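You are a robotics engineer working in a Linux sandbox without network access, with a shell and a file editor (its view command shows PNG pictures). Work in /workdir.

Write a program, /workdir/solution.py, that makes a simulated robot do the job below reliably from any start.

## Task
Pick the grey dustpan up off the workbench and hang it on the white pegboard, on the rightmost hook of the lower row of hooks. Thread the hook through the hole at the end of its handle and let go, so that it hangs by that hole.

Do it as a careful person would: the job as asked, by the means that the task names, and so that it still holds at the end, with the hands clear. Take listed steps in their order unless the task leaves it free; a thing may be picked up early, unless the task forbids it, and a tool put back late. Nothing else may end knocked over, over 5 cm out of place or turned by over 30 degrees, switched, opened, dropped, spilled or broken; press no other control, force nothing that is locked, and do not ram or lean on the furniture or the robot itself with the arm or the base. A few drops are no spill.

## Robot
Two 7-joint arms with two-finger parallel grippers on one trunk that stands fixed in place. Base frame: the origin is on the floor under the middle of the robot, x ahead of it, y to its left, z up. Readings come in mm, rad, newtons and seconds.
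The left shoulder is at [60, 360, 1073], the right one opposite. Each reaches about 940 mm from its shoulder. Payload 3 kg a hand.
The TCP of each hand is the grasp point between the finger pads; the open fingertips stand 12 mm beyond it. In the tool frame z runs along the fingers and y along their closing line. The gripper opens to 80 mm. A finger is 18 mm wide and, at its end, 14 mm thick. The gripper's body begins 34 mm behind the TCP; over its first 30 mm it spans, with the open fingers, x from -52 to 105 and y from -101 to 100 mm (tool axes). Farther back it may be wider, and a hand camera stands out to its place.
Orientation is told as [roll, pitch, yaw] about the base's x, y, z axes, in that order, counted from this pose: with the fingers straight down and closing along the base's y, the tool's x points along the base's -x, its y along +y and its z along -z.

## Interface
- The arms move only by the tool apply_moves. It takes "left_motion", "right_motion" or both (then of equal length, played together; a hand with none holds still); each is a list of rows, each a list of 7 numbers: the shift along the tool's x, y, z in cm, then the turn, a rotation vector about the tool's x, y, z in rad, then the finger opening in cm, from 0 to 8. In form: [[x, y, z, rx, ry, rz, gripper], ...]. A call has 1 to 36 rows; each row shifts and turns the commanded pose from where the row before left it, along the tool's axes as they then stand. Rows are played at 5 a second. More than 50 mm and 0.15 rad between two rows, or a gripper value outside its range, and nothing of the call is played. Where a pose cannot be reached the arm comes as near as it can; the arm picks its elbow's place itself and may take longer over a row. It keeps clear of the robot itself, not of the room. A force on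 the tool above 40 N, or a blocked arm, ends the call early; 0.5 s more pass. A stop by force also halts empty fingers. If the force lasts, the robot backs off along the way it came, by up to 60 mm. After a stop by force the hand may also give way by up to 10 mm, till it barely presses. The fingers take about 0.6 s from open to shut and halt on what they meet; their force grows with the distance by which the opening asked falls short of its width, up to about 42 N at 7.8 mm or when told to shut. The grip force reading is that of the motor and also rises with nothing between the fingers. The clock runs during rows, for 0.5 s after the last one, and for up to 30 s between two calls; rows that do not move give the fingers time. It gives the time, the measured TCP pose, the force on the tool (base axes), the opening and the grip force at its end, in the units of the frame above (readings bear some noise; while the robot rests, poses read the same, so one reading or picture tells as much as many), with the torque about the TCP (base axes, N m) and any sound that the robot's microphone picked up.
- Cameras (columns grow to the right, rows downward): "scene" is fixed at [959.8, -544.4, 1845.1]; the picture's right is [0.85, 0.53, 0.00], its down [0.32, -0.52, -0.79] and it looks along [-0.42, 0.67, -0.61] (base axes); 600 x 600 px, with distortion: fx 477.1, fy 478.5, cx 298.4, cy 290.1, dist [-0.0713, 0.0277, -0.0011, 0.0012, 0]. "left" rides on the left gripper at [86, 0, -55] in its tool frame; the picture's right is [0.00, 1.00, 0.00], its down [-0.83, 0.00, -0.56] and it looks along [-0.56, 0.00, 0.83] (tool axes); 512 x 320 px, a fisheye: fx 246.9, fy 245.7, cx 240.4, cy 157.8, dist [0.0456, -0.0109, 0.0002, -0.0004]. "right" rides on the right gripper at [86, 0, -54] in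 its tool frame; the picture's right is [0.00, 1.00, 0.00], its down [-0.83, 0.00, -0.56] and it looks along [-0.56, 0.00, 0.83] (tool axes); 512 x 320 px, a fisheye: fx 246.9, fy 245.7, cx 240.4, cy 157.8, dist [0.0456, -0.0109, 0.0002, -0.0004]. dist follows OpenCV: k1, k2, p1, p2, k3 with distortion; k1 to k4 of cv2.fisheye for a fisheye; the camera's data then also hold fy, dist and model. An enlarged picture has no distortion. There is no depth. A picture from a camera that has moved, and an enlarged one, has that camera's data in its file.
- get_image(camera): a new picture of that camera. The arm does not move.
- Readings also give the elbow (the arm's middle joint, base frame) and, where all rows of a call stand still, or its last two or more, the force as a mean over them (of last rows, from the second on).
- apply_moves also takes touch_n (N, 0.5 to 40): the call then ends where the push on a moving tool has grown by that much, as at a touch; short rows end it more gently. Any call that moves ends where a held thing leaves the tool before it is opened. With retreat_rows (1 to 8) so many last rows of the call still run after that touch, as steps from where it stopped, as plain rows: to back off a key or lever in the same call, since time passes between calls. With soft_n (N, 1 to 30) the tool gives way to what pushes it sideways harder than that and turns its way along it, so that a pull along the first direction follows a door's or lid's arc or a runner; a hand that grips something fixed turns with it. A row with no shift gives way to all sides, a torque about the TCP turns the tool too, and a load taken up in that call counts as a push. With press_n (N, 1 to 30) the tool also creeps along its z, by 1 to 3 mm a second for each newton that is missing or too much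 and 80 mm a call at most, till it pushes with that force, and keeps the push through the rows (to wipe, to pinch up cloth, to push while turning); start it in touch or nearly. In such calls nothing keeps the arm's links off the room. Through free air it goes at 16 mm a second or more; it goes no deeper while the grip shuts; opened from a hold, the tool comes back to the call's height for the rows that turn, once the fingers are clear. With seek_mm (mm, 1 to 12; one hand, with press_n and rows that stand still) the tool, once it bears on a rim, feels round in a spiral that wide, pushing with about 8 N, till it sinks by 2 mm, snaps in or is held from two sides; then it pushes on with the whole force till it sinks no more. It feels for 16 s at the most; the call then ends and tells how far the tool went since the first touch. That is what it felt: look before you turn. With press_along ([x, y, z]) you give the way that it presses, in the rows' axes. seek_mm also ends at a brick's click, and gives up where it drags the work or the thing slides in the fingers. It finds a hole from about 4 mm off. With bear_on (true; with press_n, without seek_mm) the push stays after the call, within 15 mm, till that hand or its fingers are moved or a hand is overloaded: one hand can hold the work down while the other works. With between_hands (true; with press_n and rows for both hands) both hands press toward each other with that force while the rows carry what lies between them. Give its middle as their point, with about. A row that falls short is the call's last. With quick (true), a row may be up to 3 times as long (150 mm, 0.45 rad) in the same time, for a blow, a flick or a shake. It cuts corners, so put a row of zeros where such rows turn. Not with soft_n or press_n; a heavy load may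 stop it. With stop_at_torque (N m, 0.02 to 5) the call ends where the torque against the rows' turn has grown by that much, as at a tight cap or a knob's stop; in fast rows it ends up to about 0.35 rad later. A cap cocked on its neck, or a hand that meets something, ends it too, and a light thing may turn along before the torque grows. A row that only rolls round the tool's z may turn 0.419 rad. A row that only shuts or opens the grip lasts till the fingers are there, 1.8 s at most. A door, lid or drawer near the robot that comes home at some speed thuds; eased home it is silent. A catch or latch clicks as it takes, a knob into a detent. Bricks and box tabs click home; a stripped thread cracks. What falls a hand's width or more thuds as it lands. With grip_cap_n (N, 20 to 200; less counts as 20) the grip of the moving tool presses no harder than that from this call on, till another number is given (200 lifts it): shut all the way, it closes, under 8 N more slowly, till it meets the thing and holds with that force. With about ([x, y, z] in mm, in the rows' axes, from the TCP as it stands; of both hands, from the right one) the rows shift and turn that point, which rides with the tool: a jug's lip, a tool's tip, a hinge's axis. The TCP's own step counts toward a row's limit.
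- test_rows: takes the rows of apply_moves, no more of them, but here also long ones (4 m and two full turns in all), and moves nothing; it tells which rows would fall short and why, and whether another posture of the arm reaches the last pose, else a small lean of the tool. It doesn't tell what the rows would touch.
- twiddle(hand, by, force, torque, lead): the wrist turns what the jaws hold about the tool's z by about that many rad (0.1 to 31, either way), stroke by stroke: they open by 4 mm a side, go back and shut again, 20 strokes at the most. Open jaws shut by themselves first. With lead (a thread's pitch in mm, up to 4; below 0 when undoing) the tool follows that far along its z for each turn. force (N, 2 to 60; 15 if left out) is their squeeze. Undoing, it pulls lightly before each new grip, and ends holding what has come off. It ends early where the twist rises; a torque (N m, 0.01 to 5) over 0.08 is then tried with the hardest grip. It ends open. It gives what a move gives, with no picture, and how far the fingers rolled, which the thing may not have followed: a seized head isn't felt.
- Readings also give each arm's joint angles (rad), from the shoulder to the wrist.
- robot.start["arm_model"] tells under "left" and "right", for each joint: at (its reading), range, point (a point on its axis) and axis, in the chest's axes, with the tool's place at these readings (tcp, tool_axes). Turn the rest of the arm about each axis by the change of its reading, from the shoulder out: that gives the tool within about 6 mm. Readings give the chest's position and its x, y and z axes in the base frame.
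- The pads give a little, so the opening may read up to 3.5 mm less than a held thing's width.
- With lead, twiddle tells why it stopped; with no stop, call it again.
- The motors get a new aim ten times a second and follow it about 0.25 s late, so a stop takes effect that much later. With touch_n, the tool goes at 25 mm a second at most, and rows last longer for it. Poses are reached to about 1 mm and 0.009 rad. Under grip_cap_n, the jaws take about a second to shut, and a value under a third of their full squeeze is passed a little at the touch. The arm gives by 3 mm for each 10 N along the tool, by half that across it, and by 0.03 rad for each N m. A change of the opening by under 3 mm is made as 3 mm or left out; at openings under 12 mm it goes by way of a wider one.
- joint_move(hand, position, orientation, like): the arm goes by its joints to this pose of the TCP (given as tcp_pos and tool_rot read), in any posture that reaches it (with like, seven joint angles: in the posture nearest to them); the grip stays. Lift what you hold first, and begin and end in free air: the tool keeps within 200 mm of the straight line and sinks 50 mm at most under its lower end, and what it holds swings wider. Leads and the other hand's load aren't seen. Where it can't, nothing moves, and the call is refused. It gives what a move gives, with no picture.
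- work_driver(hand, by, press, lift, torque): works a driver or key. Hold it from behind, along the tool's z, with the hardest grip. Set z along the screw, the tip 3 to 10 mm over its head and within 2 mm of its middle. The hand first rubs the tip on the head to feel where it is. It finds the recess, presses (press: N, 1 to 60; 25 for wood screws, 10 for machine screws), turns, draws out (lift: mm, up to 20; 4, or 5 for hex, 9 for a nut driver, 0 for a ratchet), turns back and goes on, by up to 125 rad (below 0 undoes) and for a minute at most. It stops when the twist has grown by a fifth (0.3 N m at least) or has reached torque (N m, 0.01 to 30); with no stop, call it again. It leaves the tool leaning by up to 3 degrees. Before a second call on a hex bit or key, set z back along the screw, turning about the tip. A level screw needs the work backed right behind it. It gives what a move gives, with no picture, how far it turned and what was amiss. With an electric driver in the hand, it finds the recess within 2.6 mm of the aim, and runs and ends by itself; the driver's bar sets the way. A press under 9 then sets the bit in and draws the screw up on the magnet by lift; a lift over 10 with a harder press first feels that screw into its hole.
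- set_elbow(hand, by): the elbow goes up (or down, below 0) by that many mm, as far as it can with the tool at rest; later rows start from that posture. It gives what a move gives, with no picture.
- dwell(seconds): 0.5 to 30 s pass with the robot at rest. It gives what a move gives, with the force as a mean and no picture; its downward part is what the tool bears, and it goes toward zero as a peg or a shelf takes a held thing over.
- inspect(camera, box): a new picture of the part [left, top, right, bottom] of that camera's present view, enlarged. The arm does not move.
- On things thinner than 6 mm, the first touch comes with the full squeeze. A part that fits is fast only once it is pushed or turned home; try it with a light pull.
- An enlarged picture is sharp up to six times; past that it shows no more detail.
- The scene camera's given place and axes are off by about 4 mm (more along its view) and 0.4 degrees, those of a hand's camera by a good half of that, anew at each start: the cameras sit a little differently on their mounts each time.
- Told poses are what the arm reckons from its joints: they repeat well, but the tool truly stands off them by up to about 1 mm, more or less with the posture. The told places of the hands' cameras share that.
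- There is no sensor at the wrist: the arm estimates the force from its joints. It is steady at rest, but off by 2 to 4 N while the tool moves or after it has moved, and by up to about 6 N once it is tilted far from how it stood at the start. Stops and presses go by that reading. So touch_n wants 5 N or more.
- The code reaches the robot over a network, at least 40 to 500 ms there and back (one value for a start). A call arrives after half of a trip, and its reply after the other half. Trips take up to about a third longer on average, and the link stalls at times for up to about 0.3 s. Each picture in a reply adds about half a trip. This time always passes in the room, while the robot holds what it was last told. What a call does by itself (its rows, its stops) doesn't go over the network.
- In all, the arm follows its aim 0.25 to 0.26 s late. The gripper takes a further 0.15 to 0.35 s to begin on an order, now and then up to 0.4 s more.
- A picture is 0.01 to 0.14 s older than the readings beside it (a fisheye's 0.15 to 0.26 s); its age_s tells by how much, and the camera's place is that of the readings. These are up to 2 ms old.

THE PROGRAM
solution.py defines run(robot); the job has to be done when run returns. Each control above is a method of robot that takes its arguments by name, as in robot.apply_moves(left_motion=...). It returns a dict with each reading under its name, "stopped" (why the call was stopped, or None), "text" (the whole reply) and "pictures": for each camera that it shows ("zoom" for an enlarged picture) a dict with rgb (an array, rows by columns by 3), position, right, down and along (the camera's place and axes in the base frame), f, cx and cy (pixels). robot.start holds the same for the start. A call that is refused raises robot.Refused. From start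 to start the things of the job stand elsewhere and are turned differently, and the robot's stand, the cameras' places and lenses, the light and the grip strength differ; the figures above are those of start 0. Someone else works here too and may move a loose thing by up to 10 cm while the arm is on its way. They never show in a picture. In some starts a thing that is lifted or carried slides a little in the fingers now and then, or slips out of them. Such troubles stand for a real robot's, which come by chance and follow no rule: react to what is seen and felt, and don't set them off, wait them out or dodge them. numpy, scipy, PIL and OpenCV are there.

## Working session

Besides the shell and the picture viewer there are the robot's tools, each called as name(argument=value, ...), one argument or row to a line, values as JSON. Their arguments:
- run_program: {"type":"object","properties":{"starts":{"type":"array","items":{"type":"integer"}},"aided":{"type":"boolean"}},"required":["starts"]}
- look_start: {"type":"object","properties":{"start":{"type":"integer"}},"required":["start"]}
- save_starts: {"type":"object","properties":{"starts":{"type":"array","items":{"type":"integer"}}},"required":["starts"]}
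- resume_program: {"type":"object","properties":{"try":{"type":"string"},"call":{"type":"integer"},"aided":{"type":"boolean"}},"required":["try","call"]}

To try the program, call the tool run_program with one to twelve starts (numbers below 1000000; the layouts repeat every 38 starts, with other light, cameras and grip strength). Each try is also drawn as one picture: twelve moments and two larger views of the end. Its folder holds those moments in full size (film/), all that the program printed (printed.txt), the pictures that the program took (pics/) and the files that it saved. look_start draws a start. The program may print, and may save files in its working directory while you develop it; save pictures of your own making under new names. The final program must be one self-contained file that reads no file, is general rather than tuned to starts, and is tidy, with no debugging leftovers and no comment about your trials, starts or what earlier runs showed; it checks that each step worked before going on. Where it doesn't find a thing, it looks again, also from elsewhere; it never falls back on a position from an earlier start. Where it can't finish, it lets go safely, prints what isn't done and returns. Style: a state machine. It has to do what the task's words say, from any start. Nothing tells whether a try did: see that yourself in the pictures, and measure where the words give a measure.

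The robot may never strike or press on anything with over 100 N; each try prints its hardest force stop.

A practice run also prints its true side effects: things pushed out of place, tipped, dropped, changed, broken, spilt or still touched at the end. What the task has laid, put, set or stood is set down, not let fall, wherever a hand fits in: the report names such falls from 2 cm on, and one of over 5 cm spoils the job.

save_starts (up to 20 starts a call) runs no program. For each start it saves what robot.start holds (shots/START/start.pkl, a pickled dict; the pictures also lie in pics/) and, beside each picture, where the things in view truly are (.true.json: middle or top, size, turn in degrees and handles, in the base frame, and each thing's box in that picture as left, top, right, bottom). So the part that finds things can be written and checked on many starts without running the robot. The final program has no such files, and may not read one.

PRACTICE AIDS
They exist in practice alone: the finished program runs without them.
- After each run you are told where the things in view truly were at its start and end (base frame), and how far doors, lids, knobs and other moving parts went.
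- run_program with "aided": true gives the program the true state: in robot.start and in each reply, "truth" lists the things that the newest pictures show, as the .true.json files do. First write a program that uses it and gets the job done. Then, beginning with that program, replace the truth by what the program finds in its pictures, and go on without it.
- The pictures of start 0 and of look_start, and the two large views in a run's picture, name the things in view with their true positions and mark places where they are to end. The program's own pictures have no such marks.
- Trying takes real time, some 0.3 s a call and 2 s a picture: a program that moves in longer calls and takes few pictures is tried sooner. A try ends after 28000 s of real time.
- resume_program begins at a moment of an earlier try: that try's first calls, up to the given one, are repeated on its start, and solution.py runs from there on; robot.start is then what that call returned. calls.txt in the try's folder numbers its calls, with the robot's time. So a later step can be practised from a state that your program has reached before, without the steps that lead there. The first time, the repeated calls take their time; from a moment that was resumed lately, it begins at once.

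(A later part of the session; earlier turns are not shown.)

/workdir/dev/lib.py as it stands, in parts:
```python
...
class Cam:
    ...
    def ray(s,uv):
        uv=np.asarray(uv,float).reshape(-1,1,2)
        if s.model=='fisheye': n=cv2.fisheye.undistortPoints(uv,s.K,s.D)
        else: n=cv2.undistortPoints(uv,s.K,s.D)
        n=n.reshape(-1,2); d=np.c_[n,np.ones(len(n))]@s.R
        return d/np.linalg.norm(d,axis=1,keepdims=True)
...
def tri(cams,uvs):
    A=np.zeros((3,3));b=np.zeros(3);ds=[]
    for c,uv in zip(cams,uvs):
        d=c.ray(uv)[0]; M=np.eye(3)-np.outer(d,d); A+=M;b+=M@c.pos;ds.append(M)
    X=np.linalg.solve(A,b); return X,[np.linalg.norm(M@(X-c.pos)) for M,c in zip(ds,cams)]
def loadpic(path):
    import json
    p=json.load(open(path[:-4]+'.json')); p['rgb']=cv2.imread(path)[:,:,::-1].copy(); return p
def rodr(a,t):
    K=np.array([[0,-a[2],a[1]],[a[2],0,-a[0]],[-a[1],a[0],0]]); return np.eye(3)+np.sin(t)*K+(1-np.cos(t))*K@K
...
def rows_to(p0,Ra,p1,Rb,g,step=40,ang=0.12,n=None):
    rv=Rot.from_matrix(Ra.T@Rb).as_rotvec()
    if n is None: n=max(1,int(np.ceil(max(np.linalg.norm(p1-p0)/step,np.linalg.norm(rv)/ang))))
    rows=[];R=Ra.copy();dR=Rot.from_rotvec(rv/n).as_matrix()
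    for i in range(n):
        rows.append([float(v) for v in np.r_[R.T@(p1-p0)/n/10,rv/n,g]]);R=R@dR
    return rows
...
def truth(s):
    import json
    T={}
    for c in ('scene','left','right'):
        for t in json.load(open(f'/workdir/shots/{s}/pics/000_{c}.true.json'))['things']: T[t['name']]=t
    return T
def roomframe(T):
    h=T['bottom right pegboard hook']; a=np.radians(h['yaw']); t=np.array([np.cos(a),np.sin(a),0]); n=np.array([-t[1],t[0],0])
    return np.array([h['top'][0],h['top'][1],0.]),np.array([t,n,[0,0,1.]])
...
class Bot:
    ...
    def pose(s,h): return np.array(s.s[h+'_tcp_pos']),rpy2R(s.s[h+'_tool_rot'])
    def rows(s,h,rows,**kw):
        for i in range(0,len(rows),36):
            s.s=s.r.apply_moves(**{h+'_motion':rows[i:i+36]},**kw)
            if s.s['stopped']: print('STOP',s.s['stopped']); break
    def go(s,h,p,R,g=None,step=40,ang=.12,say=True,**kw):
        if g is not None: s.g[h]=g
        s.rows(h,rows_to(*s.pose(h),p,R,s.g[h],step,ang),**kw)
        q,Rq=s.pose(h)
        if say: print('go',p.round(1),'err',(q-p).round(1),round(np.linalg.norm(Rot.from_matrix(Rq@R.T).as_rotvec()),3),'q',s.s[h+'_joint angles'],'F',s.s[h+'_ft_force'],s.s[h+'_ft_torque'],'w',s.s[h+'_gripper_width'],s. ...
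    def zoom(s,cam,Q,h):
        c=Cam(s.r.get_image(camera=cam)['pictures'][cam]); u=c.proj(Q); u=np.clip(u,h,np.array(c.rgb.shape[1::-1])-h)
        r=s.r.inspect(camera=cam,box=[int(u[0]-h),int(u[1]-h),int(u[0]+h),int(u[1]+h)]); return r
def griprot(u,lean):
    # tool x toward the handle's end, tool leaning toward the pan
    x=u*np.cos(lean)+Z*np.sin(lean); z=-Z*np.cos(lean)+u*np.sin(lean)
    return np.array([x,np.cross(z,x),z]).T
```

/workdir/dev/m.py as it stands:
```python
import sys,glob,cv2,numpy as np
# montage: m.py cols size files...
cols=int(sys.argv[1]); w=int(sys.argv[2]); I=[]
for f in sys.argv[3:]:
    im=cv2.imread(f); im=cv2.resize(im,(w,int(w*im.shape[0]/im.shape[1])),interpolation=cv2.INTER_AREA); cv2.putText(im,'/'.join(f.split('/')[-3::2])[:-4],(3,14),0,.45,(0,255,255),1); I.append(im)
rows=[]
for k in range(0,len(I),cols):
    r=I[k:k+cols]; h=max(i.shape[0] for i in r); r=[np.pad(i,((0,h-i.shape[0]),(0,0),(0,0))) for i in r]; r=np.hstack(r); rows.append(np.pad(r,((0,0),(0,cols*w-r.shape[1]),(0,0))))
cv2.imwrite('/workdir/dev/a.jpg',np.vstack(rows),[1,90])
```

View /workdir/dev/a.jpg

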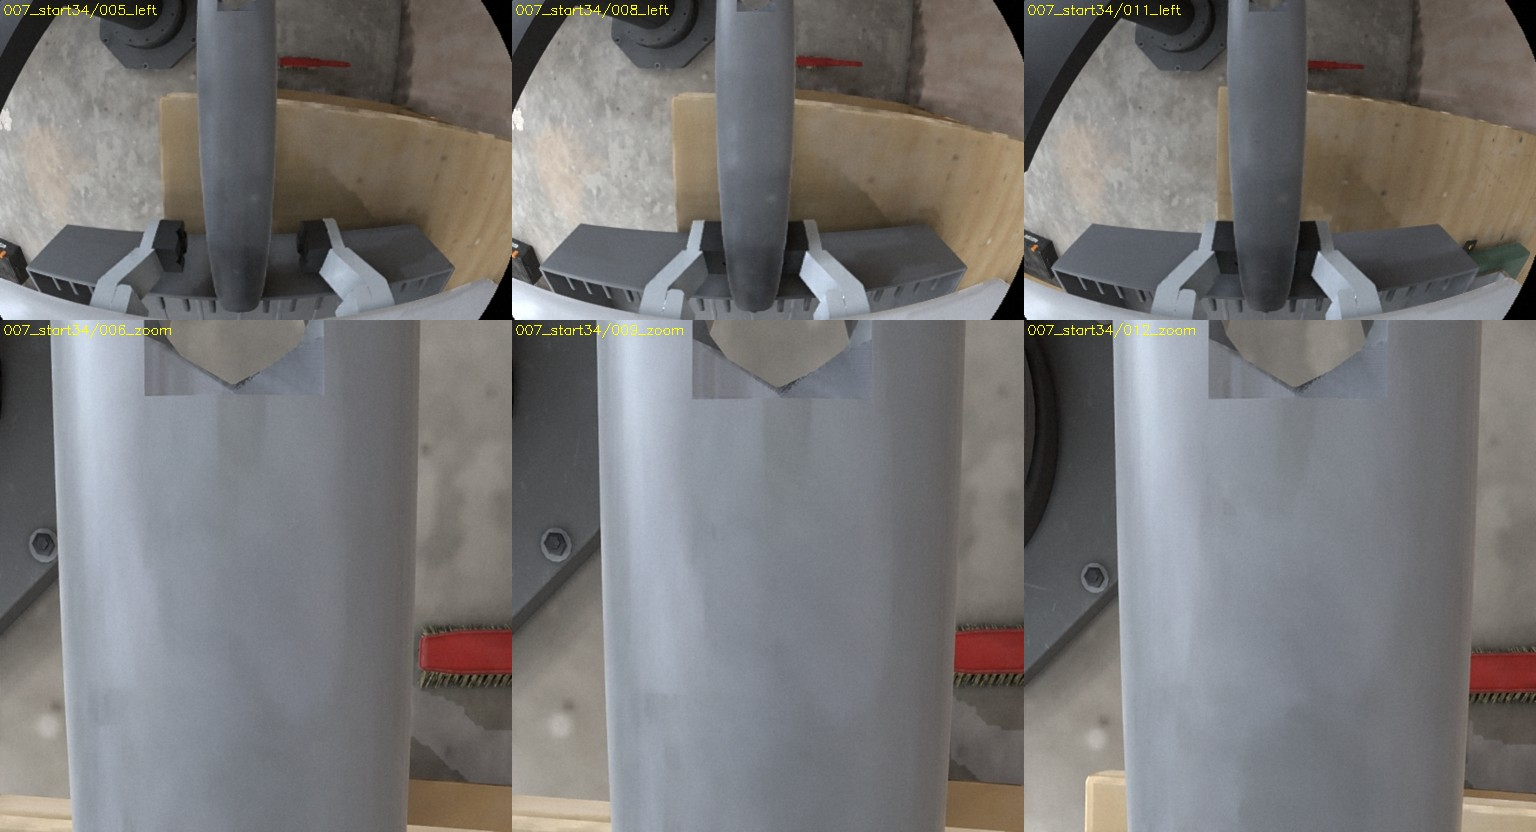

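```bash
cd /workdir; cat dev/lib.py > solution.py; cat >> solution.py <<'E'
def run(robot):
    b=Bot(robot); T={t['name']:t for t in b.s['truth']}; o,B=roomframe(T); t,n,_=B; h='left'
    for k in range(3):
        d=[x for x in robot.get_image(camera='scene')['truth'] if x['name']=='dustpan'][0]
        c=np.array(d['centre']); c[2]=880; a=np.radians(d['yaw']); u=-np.array([np.cos(a),np.sin(a),0]); v=np.cross(Z,u)
        lean=np.radians(15); R=griprot(u,lean); g=c+u*85+Z*45
        b.go(h,g+Z*200,R,5); b.go(h,g+Z*80,R,5); b.go(h,g,R,step=20)
        b.rows(h,[[0,0,0,0,0,0,0]]*4); b.g[h]=0
        b.go(h,g+Z*400,R,step=20)
        if b.s['left_gripper_width']>10: break
    hole=o+Z*(1403+15.7)+t*11-n*35.3
    phi=np.radians(64); m=-n*np.cos(phi)+Z*np.sin(phi); uu=n*np.sin(phi)+Z*np.cos(phi)
    Q=np.array([uu,np.cross(m,uu),m]).T@np.array([u,v,Z])
    hl=c+u*155+Z*52
    p=hole+m*40+Q@(g-hl)
    b.go(h,p-n*150,Q@R,step=30,ang=.08)
    b.go(h,p-n*35+t*35,Q@R,step=30); b.zoom(h,hole,70)
    b.go(h,p-n*35-t*55,Q@R,step=30); b.zoom(h,hole,70)
    b.go(h,p,Q@R,step=30)
    r=b.zoom(h,hole+m*40,70); print([x for x in r['truth'] if x['name']=='dustpan'])
    r=b.zoom(h,hole+m*40,30)
    r=b.zoom('scene',hole+m*40,50)
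E
```

```text
(no output)
```

run_program(
  starts=[34],
  aided=true,
)

```text
start 34: the program ran to its end; ended at 40 s after 32 calls; force stops 0; side effects: dustpan is still touched; picture: runs/008_start34/film.png
truly, at the start (base frame, mm): dustpan middle [532.0, 4.0, 912.0], turned -41.0 degrees; bottom right pegboard hook top [769.0, 602.0, 1403.0], turned -45.0 degrees
truly, at the end (base frame, mm): dustpan middle [645.0, 465.0, 1368.0], turned -135.0 degrees; bottom right pegboard hook top [769.0, 602.0, 1403.0], turned -45.0 degrees; cloth tape reel middle [634.0, 747.0, 1232.0], turned -45.0 degrees; cork block middle [535.0, 846.0, 1223.0], turned -38.0 degrees
truly, parts that move: borer switch turns from -12 (shut) to 12 (open) degrees: -12 at the start, -12 to -12 on the way, -12 at the end; borer spindle slides from 0 (shut) to 55 (open) mm: -0 at the start, -0 to -0 on the way, -0 at the end; borer feed lever turns from 0 (shut) to 80 (open) degrees: -0 at the start, -0 to -0 on the way, -0 at the end
[0.1, 1.9, 2.8] [-0.31, -0.17, 0.26] w 49.9 0.1
STOP stopped in row 4 (left hand): the held thing left the tool; the commanded pose is now the measured one
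go [ 467.8   59.8 1325. ] err [   0.5   -0.5 -326.5] 0.007 q [0.337, 0.11, 0.314, 2.089, -0.058, 1.206, -0.031] F [0.1, 0.1, 1.4] [-0.11, -0.11, 0.13] w 0.0 24.5
go [ 466.9   60.6 1125. ] err [ 0.3 -0.1 -0.3] 0.009 q [0.33, -0.002, 0.312, 1.89, -0.019, 1.508, -0.056] F [0.8, 2.1, -0.4] [-0.41, -0.06, -0.04] w 49.9 0.0
go [ 466.9   60.6 1005. ] err [-1.5  0.4  0. ] 0.008 q [0.333, 0.099, 0.312, 2.086, -0.04, 1.23, -0.028] F [-1.5, 2.4, 2.9] [-0.28, -0.36, 0.11] w 49.9 0.0
go [466.9  60.6 925. ] err [ 0.1 -0.5 -0.2] 0.005 q [0.344, 0.22, 0.304, 2.157, -0.094, 1.038, 0.014] F [0.7, 0.5, 0.6] [-0.06, -0.24, 0.04] w 49.9 0.1
STOP stopped in row 7 (left hand): the held thing left the tool; the commanded pose is now the measured one
go [ 466.9   60.6 1325. ] err [   0.     0.8 -274.5] 0.003 q [0.33, 0.047, 0.314, 2.026, -0.028, 1.332, -0.04] F [0.5, -0.1, -0.2] [-0.05, -0.21, 0.15] w 0.0 26.5
go [ 461.9   66.6 1125. ] err [-0.2  0.4 -0.4] 0.006 q [0.323, -0.026, 0.309, 1.92, -0.007, 1.504, -0.063] F [1.0, 2.9, 1.0] [-0.33, -0.13, 0.23] w 50.4 0.1
go [ 461.9   66.6 1005. ] err [0.1 0.2 0. ] 0.005 q [0.328, 0.077, 0.312, 2.114, -0.04, 1.218, -0.042] F [-0.5, 1.2, 0.2] [-0.07, -0.17, 0.07] w 50.4 0.1
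go [461.9  66.6 925. ] err [-0.4  0.9 -0.4] 0.008 q [0.339, 0.201, 0.304, 2.185, -0.091, 1.033, 0.009] F [-0.5, 2.1, 3.2] [-0.15, -0.33, 0.13] w 50.4 0.1
go [ 461.9   66.6 1325. ] err [-1.5  0.2 -0.3] 0.009 q [0.344, 0.094, 0.326, 1.253, -0.049, 2.066, -0.045] F [1.4, 0.9, -0.4] [-0.07, 0.28, 0.35] w 22.1 34.1
go [ 591.   408.5 1417.7] err [-1.2  1.5 -1.5] 0.024 q [0.169, -0.302, -0.079, 1.73, -0.581, 1.237, -2.203] F [-0.2, -0.5, -0.2] [0.14, -0.26, 0.0] w 22.1 34.1
go [ 697.1  465.  1417.7] err [ 0.3 -0.  -1.5] 0.013 q [0.117, 0.068, -0.169, 1.321, -0.469, 1.232, -2.368] F [1.1, 3.1, -0.5] [-0.09, -0.16, 0.01] w 22.1 34.5
go [ 633.5  528.7 1417.7] err [-0.3 -0.3 -0.4] 0.007 q [0.063, -0.138, -0.22, 1.573, -0.471, 1.134, -2.449] F [1.1, 1.0, 0.6] [-0.04, -0.11, -0.13] w 22.1 33.8
go [ 697.1  514.5 1417.7] err [-0.1 -0.1  0.9] 0.002 q [0.068, 0.075, -0.216, 1.325, -0.424, 1.171, -2.447] F [-0.6, 1.8, -0.6] [0.1, -0.21, -0.02] w 22.1 33.9
[{'name': 'dustpan', 'centre': [646.0, 465.0, 1368.0], 'size': [343.0, 245.0, 64.0], 'yaw': -135.0, 'tilt': 26, 'foot_top_z': [1265.0, 1470.0], 'handles': [[716.0, 536.0, 1434.0]]}]
```

```bash
cd /workdir; d=$(ls -d runs/* | tail -1); echo $d; tail -4 $d/calls.txt; python3 dev/m.py 3 512 $(ls $d/pics/*zoom.png) $(ls $d/pics/*left.png | tail -1)
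```

```text
runs/008_start34
29 39.5 s get_image
30 39.7 s inspect
31 39.9 s get_image
32 40.1 s inspect
```

View /workdir/dev/a.jpg

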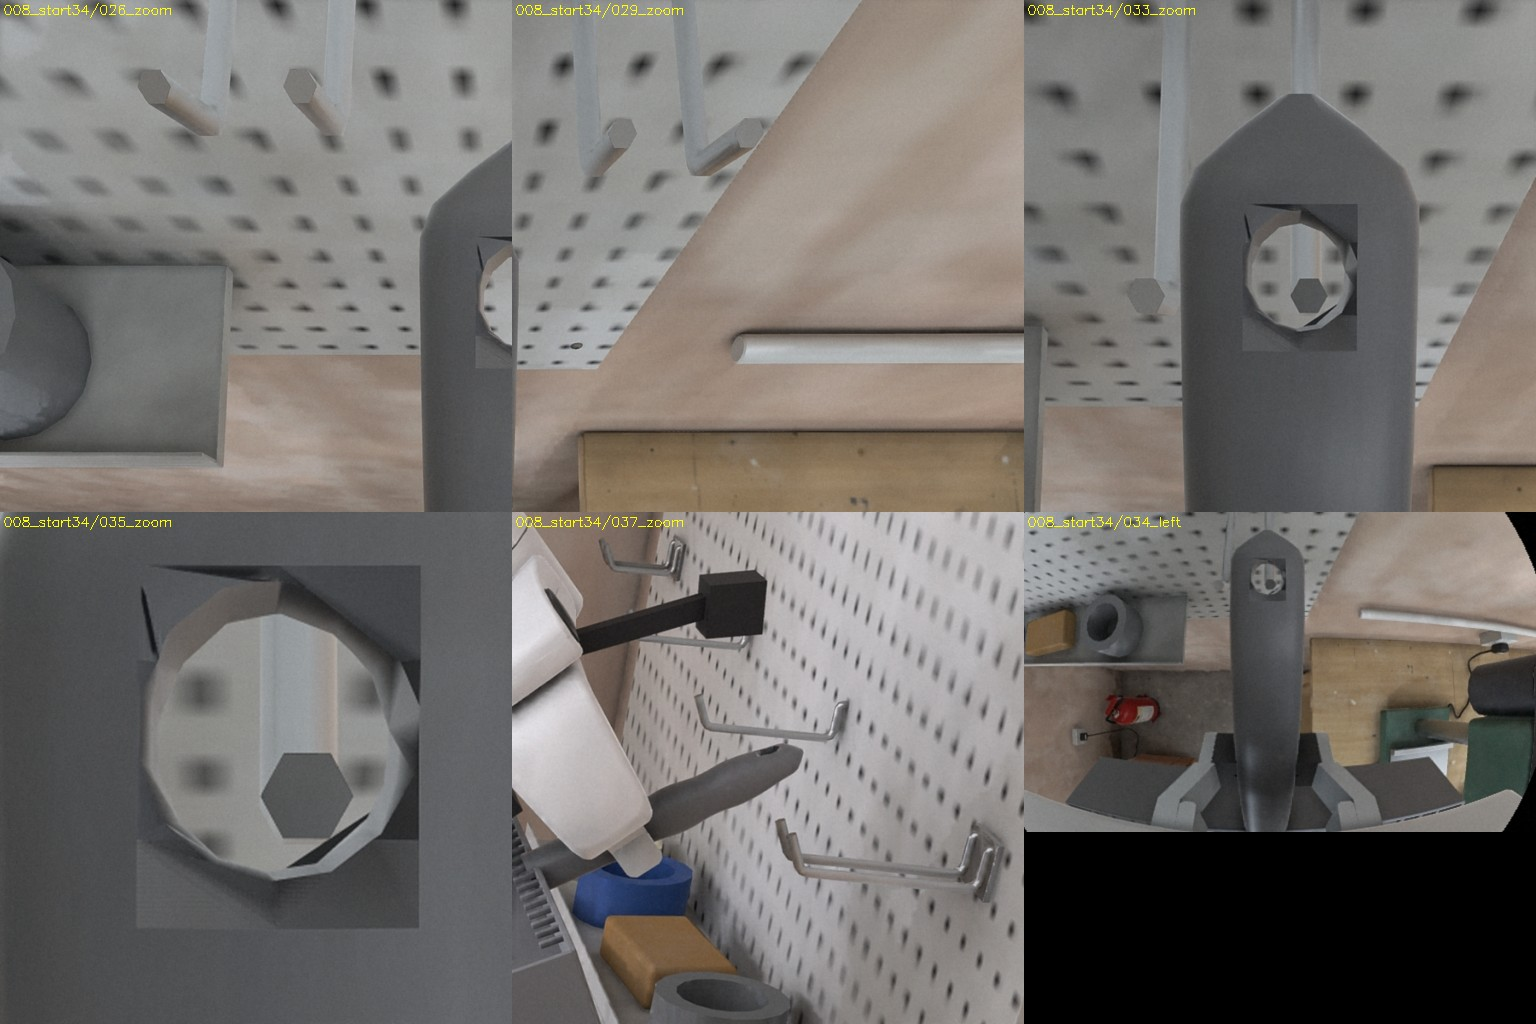

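```bash
cd /workdir/dev; cat > t5.py <<'E'
from lib import *
np.set_printoptions(precision=1,suppress=True,linewidth=160)
L=lambda n:Cam(loadpic(f'../runs/008_start34/pics/{n}_zoom.png'))
a,b,c,d=[L(n) for n in('026','029','033','035')]
o,B=roomframe(truth(34)); o=o+Z*1403
X,e=tri([a,b,d],[(302,86),(237,133),(307,284)]); print('tipR',X,B@(X-o),np.array(e)); tip=X
X,e=tri([a,b,c],[(157,86),(109,133),(121,296)]); print('tipL',B@(X-o),np.array(e))
print(d.K,d.pos,B@(d.pos-o),np.linalg.norm(tip-d.pos))
for nm,uv in dict(tl=(139,53),tr=(420,53),bl=(137,416),br=(420,416),cl=(143,225),cr=(420,225),ct=(278,66),cb=(278,368),il=(160,225),ir=(395,225),it=(278,100),ib=(278,350),hexl=(260,284),hexr=(353,284)).items():
    r=d.ray(uv)[0]; m=-B[1]*np.cos(np.radians(64))+Z*np.sin(np.radians(64)); uu=np.cross(m,B[0])
    print(nm,(np.array([r@B[0],r@uu])/-(r@m)*100).round(2))
for nm,uv in dict(hl=(158,280),hr=(395,280),end=(277,94)).items():
    r=c.ray(uv)[0]; print(nm,(np.array([r@B[0],r@uu])/-(r@m)*100).round(2))
print('cam rel tip',(d.pos-tip)@B[0],(d.pos-tip)@uu,(d.pos-tip)@m)
E
python3 t5.py
```

```text
tipR [ 753.6  566.9 1419.3] [ 14.  -35.7  16.3] [0.2 0.2 0.2]
tipL [ -8.2 -35.4  16.1] [0.2 0.2 0.2]
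[[1850.1    0.   251.1]
 [   0.  1850.1  946.3]
 [   0.     0.     1. ]] [ 717.5  535.4 1515. ] [ 10.7 -83.5 112. ] 107.01117065818593
tl [-5.5 11.6]
tr [ 8.3 11.6]
bl [-5.9 -5.5]
br [ 8.8 -5.5]
cl [-5.4  3.8]
cr [8.5 3.8]
ct [ 1.3 11.1]
cb [ 1.4 -3.1]
il [-4.6  3.8]
ir [7.3 3.8]
it [1.4 9.5]
ib [ 1.4 -2.2]
hexl [0.5 1. ]
hexr [5.2 1. ]
hl [-13.3   3. ]
hr [16.2  3. ]
end [ 1.4 23.1]
cam rel tip -3.278654836317545 -1.049751222220437 106.95578100538154
```

```bash
cd /workdir; cat dev/lib.py > solution.py; cat >> solution.py <<'E'
def run(robot):
    b=Bot(robot); b.g['left']=0; h='left'
    a=np.radians(-45); t=np.array([np.cos(a),np.sin(a),0]); n=np.cross(Z,t)
    b.s=robot.dwell(seconds=.5)
    phi=np.radians(64); m=-n*np.cos(phi)+Z*np.sin(phi); uu=n*np.sin(phi)+Z*np.cos(phi)
    p0,R=b.pose(h); tip=np.array([753.6,566.9,1419.3])
    hole=tip-2.3*t+1.35*uu+39*m; hl=R.T@(hole-p0); print('hole in tool',hl)
    def at(X,R,lab):
        b.go(h,X-R@hl,R,step=3,ang=.03,say=False); r=robot.dwell(seconds=.5); p,Rr=b.pose(h); F=np.array(r['left_mean force'])
        d=p+Rr@hl-tip
        print(lab,'hole t,uu,m',np.round([d@t,d@uu,d@m],1),'F',np.round([F@t,F@uu,F@m],1),'Tq t',round(np.array(r['left_ft_torque'])@t,2),r['left_gripper_width'])
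    def pic(): robot.inspect(camera='left',box=[180,0,310,130])
    at(tip+m*15,R,'above'); pic()
    for d in (6,0,-6): at(tip+m*d,R,'in')
    pic()
    for k in (1.5,2.5,3.5,4.5,0): at(tip-m*6+uu*k,R,'+uu')
    for k in (1.5,2.5,3.5,4.5,0): at(tip-m*6-uu*k,R,'-uu')
    pic()
    for k in (1.5,2.5,3.5,4.5): at(tip-m*6+t*k,R,'+t')
    pic(); at(tip-m*6,R,'0')
    for k in (1.5,2.5,3.5,4.5): at(tip-m*6-t*k,R,'-t')
    pic(); at(tip-m*6,R,'0'); pic()
E
```

```text
(no output)
```

resume_program(
  try="runs/008_start34",
  call=32,
)

```text
start 34: the program ran to its end; ended at 93 s after 55 calls; force stops 0; side effects: dustpan is still touched; picture: runs/009_start34/film.png
truly, at the start (base frame, mm): dustpan middle [532.0, 4.0, 912.0], turned -41.0 degrees; bottom right pegboard hook top [769.0, 602.0, 1403.0], turned -45.0 degrees
truly, at the end (base frame, mm): dustpan middle [661.0, 479.0, 1325.0], turned -135.0 degrees; bottom right pegboard hook top [769.0, 602.0, 1403.0], turned -45.0 degrees; cloth tape reel middle [634.0, 747.0, 1232.0], turned -45.0 degrees; cork block middle [535.0, 846.0, 1223.0], turned -38.0 degrees
truly, parts that move: borer switch turns from -12 (shut) to 12 (open) degrees: -12 at the start, -12 to -12 on the way, -12 at the end; borer spindle slides from 0 (shut) to 55 (open) mm: -0 at the start, -0 to -0 on the way, -0 at the end; borer feed lever turns from 0 (shut) to 80 (open) degrees: -0 at the start, -0 to -0 on the way, -0 at the end
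hole in tool [70.16064135  0.32809997 11.88626291]
above hole t,uu,m [ 0.2  0.8 15.5] F [-1.1  0.5  1.4] Tq t 0.01 22.1
in hole t,uu,m [ 0.7 -0.3  6.5] F [-0.   1.5 -0.7] Tq t -0.11 22.1
in hole t,uu,m [-0.2  0.3  0. ] F [-0.7  1.   2.4] Tq t -0.12 22.1
in hole t,uu,m [ 0.2 -0.7 -6.4] F [ 1.2  0.5 -0.2] Tq t -0.03 22.1
+uu hole t,uu,m [-0.3  1.9 -6.7] F [-2.5  0.3 -1.1] Tq t 0.14 22.1
+uu hole t,uu,m [ 0.3  2.1 -5.8] F [-1.6 -2.  -1. ] Tq t 0.13 22.1
+uu hole t,uu,m [ 0.2  2.1 -5.5] F [-2.5 -6.2 -1.3] Tq t 0.2 22.1
+uu hole t,uu,m [ 0.1  2.2 -5.8] F [ -4.2 -13.7  -1.5] Tq t 0.26 22.1
+uu hole t,uu,m [ 0.2  2.2 -5.8] F [-2.4 -6.9 -0.4] Tq t -0.01 22.1
-uu hole t,uu,m [-0.8  0.6 -5.3] F [-0.3  1.3  0.7] Tq t 0.02 22.1
-uu hole t,uu,m [-0.5 -1.9 -6.8] F [-0.4  4.9  1.6] Tq t -0.01 22.1
-uu hole t,uu,m [-0.5 -2.  -6.9] F [ 0.6 11.2  0.7] Tq t -0.08 22.1
-uu hole t,uu,m [-0.5 -2.  -6.9] F [ 1.3 20.5 -1.4] Tq t -0.18 22.1
-uu hole t,uu,m [ 0.2 -1.8 -6.3] F [-0.9 10.9 -1.8] Tq t -0.04 22.1
+t hole t,uu,m [ 0.8 -1.9 -4.9] F [-3.7  3.7 -1.6] Tq t 0.01 22.1
+t hole t,uu,m [ 2.  -0.5 -4.8] F [-5.6 -0.6 -1.5] Tq t 0.28 22.1
+t hole t,uu,m [ 2.1  0.1 -5.2] F [-7.6 -1.2  0.4] Tq t 0.3 22.1
+t hole t,uu,m [ 2.2  0.  -7. ] F [-8.5 -2.4  0.5] Tq t 0.64 22.1
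0 hole t,uu,m [ 2.4 -0.3 -7.2] F [-4.8 -0.1 -1.5] Tq t 0.33 22.1
-t hole t,uu,m [ 2.4 -0.5 -5.5] F [-1.6  1.3 -0.8] Tq t 0.08 22.1
-t hole t,uu,m [-2.1 -0.4 -5.4] F [1.7 0.3 0.3] Tq t 0.11 22.1
-t hole t,uu,m [-2.4 -0.  -4.8] F [ 4.6  0.7 -0.3] Tq t 0.04 22.1
-t hole t,uu,m [-2.1 -0.4 -6.3] F [ 5.5 -1.1  0.3] Tq t 0.22 22.1
0 hole t,uu,m [-2.2  0.8 -6.2] F [ 0.3 -0.  -1.3] Tq t 0.12 22.1
```

```bash
cd /workdir; d=$(ls -d runs/* | tail -1); echo $d; cat $d/printed.txt; python3 dev/m.py 6 300 $(ls $d/pics/*zoom.png | tail -6)
```

```text
runs/009_start34
hole in tool [70.16064135  0.32809997 11.88626291]
above hole t,uu,m [ 0.2  0.8 15.5] F [-1.1  0.5  1.4] Tq t 0.01 22.1
in hole t,uu,m [ 0.7 -0.3  6.5] F [-0.   1.5 -0.7] Tq t -0.11 22.1
in hole t,uu,m [-0.2  0.3  0. ] F [-0.7  1.   2.4] Tq t -0.12 22.1
in hole t,uu,m [ 0.2 -0.7 -6.4] F [ 1.2  0.5 -0.2] Tq t -0.03 22.1
+uu hole t,uu,m [-0.3  1.9 -6.7] F [-2.5  0.3 -1.1] Tq t 0.14 22.1
+uu hole t,uu,m [ 0.3  2.1 -5.8] F [-1.6 -2.  -1. ] Tq t 0.13 22.1
+uu hole t,uu,m [ 0.2  2.1 -5.5] F [-2.5 -6.2 -1.3] Tq t 0.2 22.1
+uu hole t,uu,m [ 0.1  2.2 -5.8] F [ -4.2 -13.7  -1.5] Tq t 0.26 22.1
+uu hole t,uu,m [ 0.2  2.2 -5.8] F [-2.4 -6.9 -0.4] Tq t -0.01 22.1
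-uu hole t,uu,m [-0.8  0.6 -5.3] F [-0.3  1.3  0.7] Tq t 0.02 22.1
-uu hole t,uu,m [-0.5 -1.9 -6.8] F [-0.4  4.9  1.6] Tq t -0.01 22.1
-uu hole t,uu,m [-0.5 -2.  -6.9] F [ 0.6 11.2  0.7] Tq t -0.08 22.1
-uu hole t,uu,m [-0.5 -2.  -6.9] F [ 1.3 20.5 -1.4] Tq t -0.18 22.1
-uu hole t,uu,m [ 0.2 -1.8 -6.3] F [-0.9 10.9 -1.8] Tq t -0.04 22.1
+t hole t,uu,m [ 0.8 -1.9 -4.9] F [-3.7  3.7 -1.6] Tq t 0.01 22.1
+t hole t,uu,m [ 2.  -0.5 -4.8] F [-5.6 -0.6 -1.5] Tq t 0.28 22.1
+t hole t,uu,m [ 2.1  0.1 -5.2] F [-7.6 -1.2  0.4] Tq t 0.3 22.1
+t hole t,uu,m [ 2.2  0.  -7. ] F [-8.5 -2.4  0.5] Tq t 0.64 22.1
0 hole t,uu,m [ 2.4 -0.3 -7.2] F [-4.8 -0.1 -1.5] Tq t 0.33 22.1
-t hole t,uu,m [ 2.4 -0.5 -5.5] F [-1.6  1.3 -0.8] Tq t 0.08 22.1
-t hole t,uu,m [-2.1 -0.4 -5.4] F [1.7 0.3 0.3] Tq t 0.11 22.1
-t hole t,uu,m [-2.4 -0.  -4.8] F [ 4.6  0.7 -0.3] Tq t 0.04 22.1
-t hole t,uu,m [-2.1 -0.4 -6.3] F [ 5.5 -1.1  0.3] Tq t 0.22 22.1
0 hole t,uu,m [-2.2  0.8 -6.2] F [ 0.3 -0.  -1.3] Tq t 0.12 22.1
```

View /workdir/dev/a.jpg

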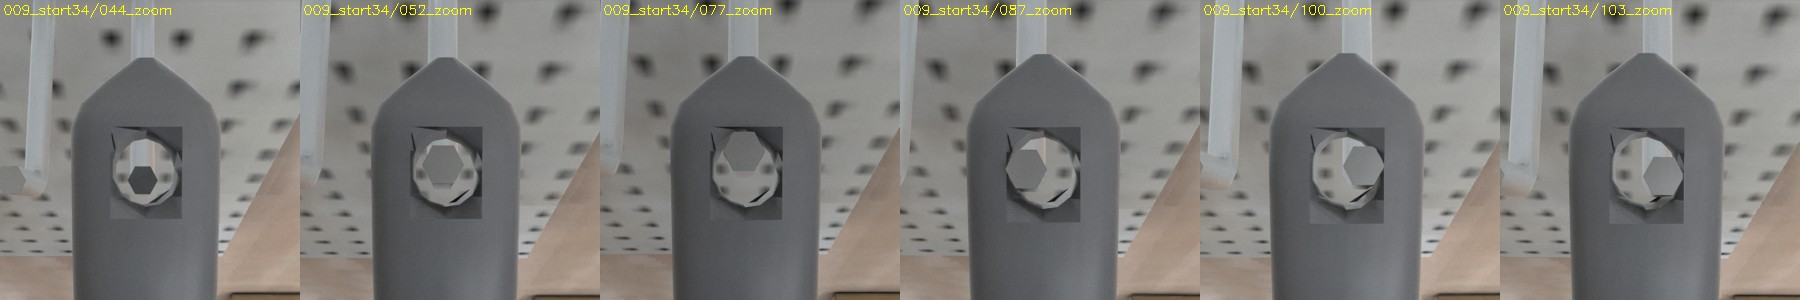

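```bash
cd /workdir; cat >> dev/lib.py <<'E'
class Bot2(Bot):
    def __init__(s,robot):
        super().__init__(robot); s.cmd={h:s.pose(h) for h in('left','right')}
    def go(s,h,p,R,g=None,step=40,ang=.12,say=False,**kw):
        if g is not None: s.g[h]=g
        s.rows(h,rows_to(*s.cmd[h],p,R,s.g[h],step,ang),**kw)
        s.cmd[h]=s.pose(h) if s.s['stopped'] else (p,R)
E
cat dev/lib.py > solution.py; cat >> solution.py <<'E'
def run(robot):
    b=Bot2(robot) if 'left_tcp_pos' in robot.start else None
    if b is None:
        robot.start=robot.dwell(seconds=.5); b=Bot2(robot)
    b.g['left']=0; h='left'
    a=np.radians(-45); t=np.array([np.cos(a),np.sin(a),0]); n=np.cross(Z,t)
    phi=np.radians(64); m=-n*np.cos(phi)+Z*np.sin(phi); uu=n*np.sin(phi)+Z*np.cos(phi)
    p0,R=b.pose(h); tip=np.array([753.6,566.9,1419.3]); b.cmd[h]=(np.array([697.1,514.5,1417.7]),R)
    hole=tip-2.3*t+1.35*uu+39*m; hl=R.T@(hole-p0)
    def at(X,dphi,lab):
        Rr=rodr(t,np.radians(dphi))@R
        b.go(h,X-Rr@hl,Rr,step=3,ang=.04); r=robot.dwell(seconds=.5); p,Rr=b.pose(h); F=np.array(r['left_mean force'])
        d=p+Rr@hl-tip
        print(lab,dphi,'hole t,uu,m',np.round([d@t,d@uu,d@m],1),'F',np.round([F@t,F@uu,F@m],1),'Tq t',round(np.array(r['left_ft_torque'])@t,2),r['left_gripper_width'])
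    def pic(): robot.inspect(camera='left',box=[160,0,330,170])
    at(tip+m*15,0,'above'); at(tip-m*9,0,'in'); pic()
    for k in (8,14,20,26,32): at(tip-m*9,k,'tilt'); pic()
E
```

```text
(no output)
```

resume_program(
  try="runs/008_start34",
  call=32,
)

```text
start 34: the program ran to its end; ended at 60 s after 20 calls; force stops 0; side effects: dustpan is still touched; picture: runs/010_start34/film.png
truly, at the start (base frame, mm): dustpan middle [532.0, 4.0, 912.0], turned -41.0 degrees; bottom right pegboard hook top [769.0, 602.0, 1403.0], turned -45.0 degrees
truly, at the end (base frame, mm): dustpan middle [687.0, 501.0, 1285.0], turned -134.0 degrees; bottom right pegboard hook top [769.0, 602.0, 1403.0], turned -45.0 degrees; cloth tape reel middle [634.0, 747.0, 1232.0], turned -45.0 degrees; cork block middle [535.0, 846.0, 1223.0], turned -38.0 degrees
above 0 hole t,uu,m [ 0.5  0.4 14.6] F [ 1.2 -0.  -0.6] Tq t 0.24 22.1
in 0 hole t,uu,m [ 0.5  0.8 -9. ] F [0.6 0.6 2. ] Tq t -0.02 22.1
tilt 8 hole t,uu,m [ 0.8  0.6 -9.3] F [-0.9  0.9  1.5] Tq t -0.11 22.1
tilt 14 hole t,uu,m [ 0.6 -0.1 -9.1] F [-0.   0.2  0.5] Tq t -0.18 22.1
tilt 20 hole t,uu,m [ 0.6 -0.2 -8.6] F [1.  0.3 3.7] Tq t -0.23 22.1
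tilt 26 hole t,uu,m [ 0.5 -3.5 -2.5] F [ -5.1 -11.3  13.3] Tq t -0.38 22.1
tilt 32 hole t,uu,m [ 0.6 -7.   3.3] F [ -7.7 -17.9  20.9] Tq t -0.16 22.1
```

```bash
cd /workdir; d=$(ls -d runs/* | tail -1); python3 dev/m.py 6 300 $(ls $d/pics/*zoom.png | tail -6)
```

```text
(no output)
```

View /workdir/dev/a.jpg

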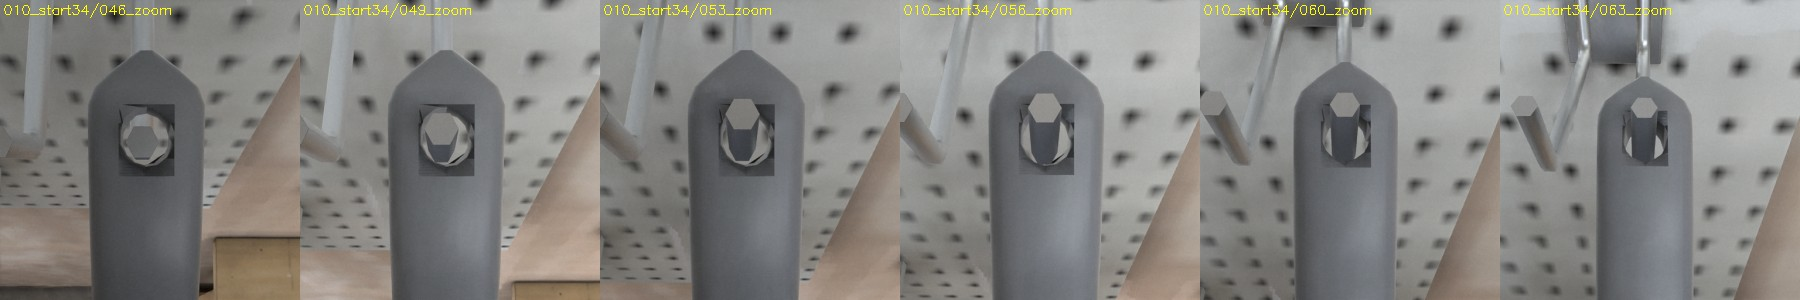

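```bash
cd /workdir/dev; cat > t6.py <<'E'
import numpy as np
np.set_printoptions(precision=1,suppress=True,linewidth=160)
# coordinates: (n, z), corner at origin
e1=np.array([-np.cos(np.radians(64)),np.sin(np.radians(64))]); e2=np.array([np.cos(np.radians(2.7)),-np.sin(np.radians(2.7))])
W=np.r_[np.arange(0,19.6,.1)[:,None]*e1,np.arange(0,30,.1)[:,None]*e2]
g=np.stack(np.meshgrid(np.arange(-8,14,.1),np.arange(-4,14,.1)),-1).reshape(-1,2)
for T in (10,12,14):
    print('T',T)
    for th in (0,8,14,18,22,26,30.6,35,39,43,47,53):
        ph=np.radians(64-th); m=np.array([-np.cos(ph),np.sin(ph)]); u=np.array([np.sin(ph),np.cos(ph)])
        a=(W@u)[None]-(g@u)[:,None]; b=(W@m)[None]-(g@m)[:,None]
        dx=4.5-np.abs(a); dy=np.abs(b)-T/2
        d=np.where((dx>0)&(dy>0),np.hypot(dx,dy),np.maximum(dx,dy)).min(1)-2.5
        d[np.hypot(a,b).min(1)>3.5]=-9
        out=[]
        for cl in (0,.3,.6,1):
            ok=d>cl
            if ok.any():
                pr=g[ok]@(e2-e1); k=np.argmax(pr) if th<31 else np.argmin(pr); out.append((cl,g[ok][k].round(1).tolist()))
        print(th,'best',round(d.max(),2),g[d.argmax()],out)
E
python3 t6.py
```

```text
T 10
0 best 2.0 [-4.   8.2] [(0, [-0.2, 4.8]), (0.3, [-0.6, 5.1]), (0.6, [-1.1, 5.4]), (1, [-1.8, 5.9])]
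8 best 1.34 [-6.9 13.9] [(0, [-0.3, 3.9]), (0.3, [-0.8, 4.2]), (0.6, [-1.4, 4.5]), (1, [-2.2, 5.0])]
14 best 0.85 [-7.  13.9] [(0, [-0.1, 3.2]), (0.3, [-0.8, 3.5]), (0.6, [-1.4, 3.8])]
18 best 0.57 [-1.2  3.3] [(0, [0.1, 2.7]), (0.3, [-0.6, 3.0])]
22 best 0.39 [-0.6  2.7] [(0, [0.5, 2.2]), (0.3, [-0.4, 2.6])]
26 best 0.29 [0.2 2. ] [(0, [1.0, 1.7])]
30.6 best 0.26 [1.  1.4] [(0, [1.9, 1.1])]
35 best 0.3 [1.8 0.9] [(0, [1.1, 1.6]), (0.3, [1.8, 0.9])]
39 best 0.39 [2.7 0.5] [(0, [1.8, 1.3]), (0.3, [2.4, 0.7])]
43 best 0.56 [3.5 0.2] [(0, [2.4, 1.2]), (0.3, [3.0, 0.6])]
47 best 0.74 [4.3 0. ] [(0, [2.9, 1.2]), (0.3, [3.5, 0.7]), (0.6, [4.1, 0.2])]
53 best 1.23 [10.6 -0.5] [(0, [3.6, 1.3]), (0.3, [4.2, 0.9]), (0.6, [4.7, 0.5]), (1, [5.4, -0.1])]
T 12
0 best 2.0 [-4.   8.2] [(0, [-0.6, 5.7]), (0.3, [-1.1, 6.0]), (0.6, [-1.6, 6.3]), (1, [-2.3, 6.8])]
8 best 1.27 [-6.9 13.8] [(0, [-0.8, 4.7]), (0.3, [-1.4, 5.0]), (0.6, [-2.0, 5.4]), (1, [-2.7, 5.8])]
14 best 0.71 [-7.1 13.8] [(0, [-0.7, 3.9]), (0.3, [-1.4, 4.3]), (0.6, [-6.6, 13.1])]
18 best 0.38 [-7.3 13.9] [(0, [-0.6, 3.4]), (0.3, [-1.4, 3.8])]
22 best 0.15 [-0.7  3.1] [(0, [-0.3, 2.9])]
26 best 0.05 [0.1 2.4] [(0, [0.3, 2.3])]
30.6 best -0.02 [1.1 1.7] []
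35 best 0.02 [2.  1.1] [(0, [2.0, 1.1])]
39 best 0.14 [2.9 0.7] [(0, [2.7, 0.9])]
43 best 0.32 [3.9 0.3] [(0, [3.3, 0.8]), (0.3, [3.9, 0.3])]
47 best 0.57 [4.9 0. ] [(0, [3.9, 0.8]), (0.3, [4.4, 0.4])]
53 best 1.09 [10.6 -0.5] [(0, [4.6, 1.1]), (0.3, [5.1, 0.7]), (0.6, [5.7, 0.3]), (1, [6.4, -0.3])]
T 14
0 best 2.0 [-6.  12.3] [(0, [-1.0, 6.6]), (0.3, [-1.5, 6.9]), (0.6, [-2.0, 7.2]), (1, [-2.7, 7.7])]
8 best 1.2 [-7.  13.8] [(0, [-1.3, 5.5]), (0.3, [-2.0, 5.9]), (0.6, [-2.5, 6.2]), (1, [-5.6, 11.4])]
14 best 0.63 [-7.3 13.9] [(0, [-1.4, 4.7]), (0.3, [-2.0, 5.0]), (0.6, [-7.3, 13.9])]
18 best 0.23 [-7.5 13.9] [(0, [-1.2, 4.1])]
22 best -0.09 [-0.7  3.4] []
26 best -0.25 [0.1 2.7] []
30.6 best -0.28 [1.2 1.9] []
35 best -0.25 [2.3 1.3] []
39 best -0.12 [3.3 0.8] []
43 best 0.09 [4.5 0.3] [(0, [4.2, 0.5])]
47 best 0.39 [5.5 0. ] [(0, [4.8, 0.6]), (0.3, [5.4, 0.1])]
53 best 0.94 [10.6 -0.5] [(0, [5.6, 0.9]), (0.3, [6.1, 0.5]), (0.6, [6.7, 0.1])]
```

```bash
cd /workdir; cat dev/lib.py > solution.py; cat >> solution.py <<'E'
def run(robot):
    robot.start=robot.dwell(seconds=.5); b=Bot2(robot)
    b.g['left']=0; h='left'
    a=np.radians(-45); t=np.array([np.cos(a),np.sin(a),0]); n=np.cross(Z,t)
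    phi=np.radians(64); m=-n*np.cos(phi)+Z*np.sin(phi); uu=n*np.sin(phi)+Z*np.cos(phi)
    p0,R=b.pose(h); tip=np.array([753.6,566.9,1419.3]); b.cmd[h]=(np.array([697.1,514.5,1417.7]),R)
    hole=tip-2.3*t+1.35*uu+39*m; hl=R.T@(hole-p0); C=tip-19.6*m
    def at(X,dphi,lab):
        Rr=rodr(t,np.radians(dphi))@R
        b.go(h,X-Rr@hl,Rr,step=3,ang=.04); r=robot.dwell(seconds=.5); p,Rr=b.pose(h); F=np.array(r['left_mean force'])
        d=p+Rr@hl-C; Q=Rr@R.T
        print(lab,dphi,round(np.degrees(Rot.from_matrix(Q).as_rotvec()@t),1),'cmd',np.round([(X-C)@n,(X-C)@Z],1),'hole t,n,z',np.round([d@t,d@n,d@Z],1),'F t,u,m',np.round([F@t,F@Q@uu,F@Q@m],1),'Tq t',round(np.array(r['left_ft_torque'])@t,2),r['left_gripper_width'])
    def pic(): robot.inspect(camera='left',box=[160,0,330,170])
    at(tip+m*15,0,'above')
    for i,(th,x,z) in enumerate([(0,-4,8.2),(8,-2.7,5.8),(14,-1.7,4.3),(18,-1.2,3.7),(22,-.7,3.1),(26,.1,2.4),(30.6,1.1,1.7),(35,2,1.1),(39,2.9,.7),(43,3.9,.3),(47,4.9,0),(53,7,-.3),(55,15,-.6)]):
        at(C+x*n+z*Z,th,'')
        if i%2==0 and i: pic()
    b.zoom('scene',C,50)
E
```

```text
(no output)
```

resume_program(
  try="runs/008_start34",
  call=32,
)

```text
start 34: the program ran to its end; ended at 78 s after 37 calls; force stops 0; side effects: dustpan is still touched; picture: runs/011_start34/film.png
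truly, at the start (base frame, mm): dustpan middle [532.0, 4.0, 912.0], turned -41.0 degrees; bottom right pegboard hook top [769.0, 602.0, 1403.0], turned -45.0 degrees
truly, at the end (base frame, mm): dustpan middle [743.0, 557.0, 1248.0], turned -131.0 degrees; bottom right pegboard hook top [769.0, 602.0, 1403.0], turned -45.0 degrees; cloth tape reel middle [634.0, 747.0, 1232.0], turned -45.0 degrees; cork block middle [535.0, 846.0, 1223.0], turned -38.0 degrees
above 0 0.0 cmd [-15.2  31.1] hole t,n,z [  0.2 -14.6  30.7] F t,u,m [-1.1  0.5  0.4] Tq t 0.06 22.1
 0 0.0 cmd [-4.   8.2] hole t,n,z [ 0.4 -3.7  8.6] F t,u,m [-2.7 -0.2  0.1] Tq t 0.27 22.1
 8 7.9 cmd [-2.7  5.8] hole t,n,z [-0.1 -2.2  6.9] F t,u,m [-0.1  1.5  1.9] Tq t 0.49 22.1
 14 14.0 cmd [-1.7  4.3] hole t,n,z [ 0.1 -1.2  5.4] F t,u,m [-2.2  2.8  2.3] Tq t 0.06 22.1
 18 18.0 cmd [-1.2  3.7] hole t,n,z [ 0.7 -0.9  4.7] F t,u,m [1.9 3.7 3.5] Tq t 0.12 22.1
 22 21.8 cmd [-0.7  3.1] hole t,n,z [ 0.1 -0.1  3.8] F t,u,m [0.1 2.7 1.6] Tq t 0.23 22.1
 26 25.7 cmd [0.1 2.4] hole t,n,z [0.4 0.9 3.5] F t,u,m [-0.1  5.9  2.2] Tq t -0.01 22.1
 30.6 30.3 cmd [1.1 1.7] hole t,n,z [0.1 2.1 2.7] F t,u,m [-2.7  2.9  2. ] Tq t 0.35 22.1
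 35 34.6 cmd [2.  1.1] hole t,n,z [-0.3  3.1  2.4] F t,u,m [-1.3  5.4  2.5] Tq t -0.01 22.1
 39 38.7 cmd [2.9 0.7] hole t,n,z [-0.3  4.3  2.2] F t,u,m [-0.2  5.5  1.5] Tq t -0.01 22.1
 43 42.1 cmd [3.9 0.3] hole t,n,z [0.2 3.8 2. ] F t,u,m [-1.9  3.2  5.5] Tq t 0.28 22.1
 47 46.1 cmd [4.9 0. ] hole t,n,z [0.8 2.5 3.1] F t,u,m [-0.7  4.7 11.6] Tq t -0.01 22.2
 53 52.4 cmd [ 7.  -0.3] hole t,n,z [0.5 4.7 3.7] F t,u,m [ 0.5  7.4 12.9] Tq t -0.35 23.4
 55 55.0 cmd [15.  -0.6] hole t,n,z [0.5 5.9 3.3] F t,u,m [-6.3  2.6 27.2] Tq t -0.14 23.0
```

```bash
cd /workdir; d=$(ls -d runs/* | tail -1); python3 dev/m.py 7 280 $(ls $d/pics/*zoom.png | tail -7)
```

```text
(no output)
```

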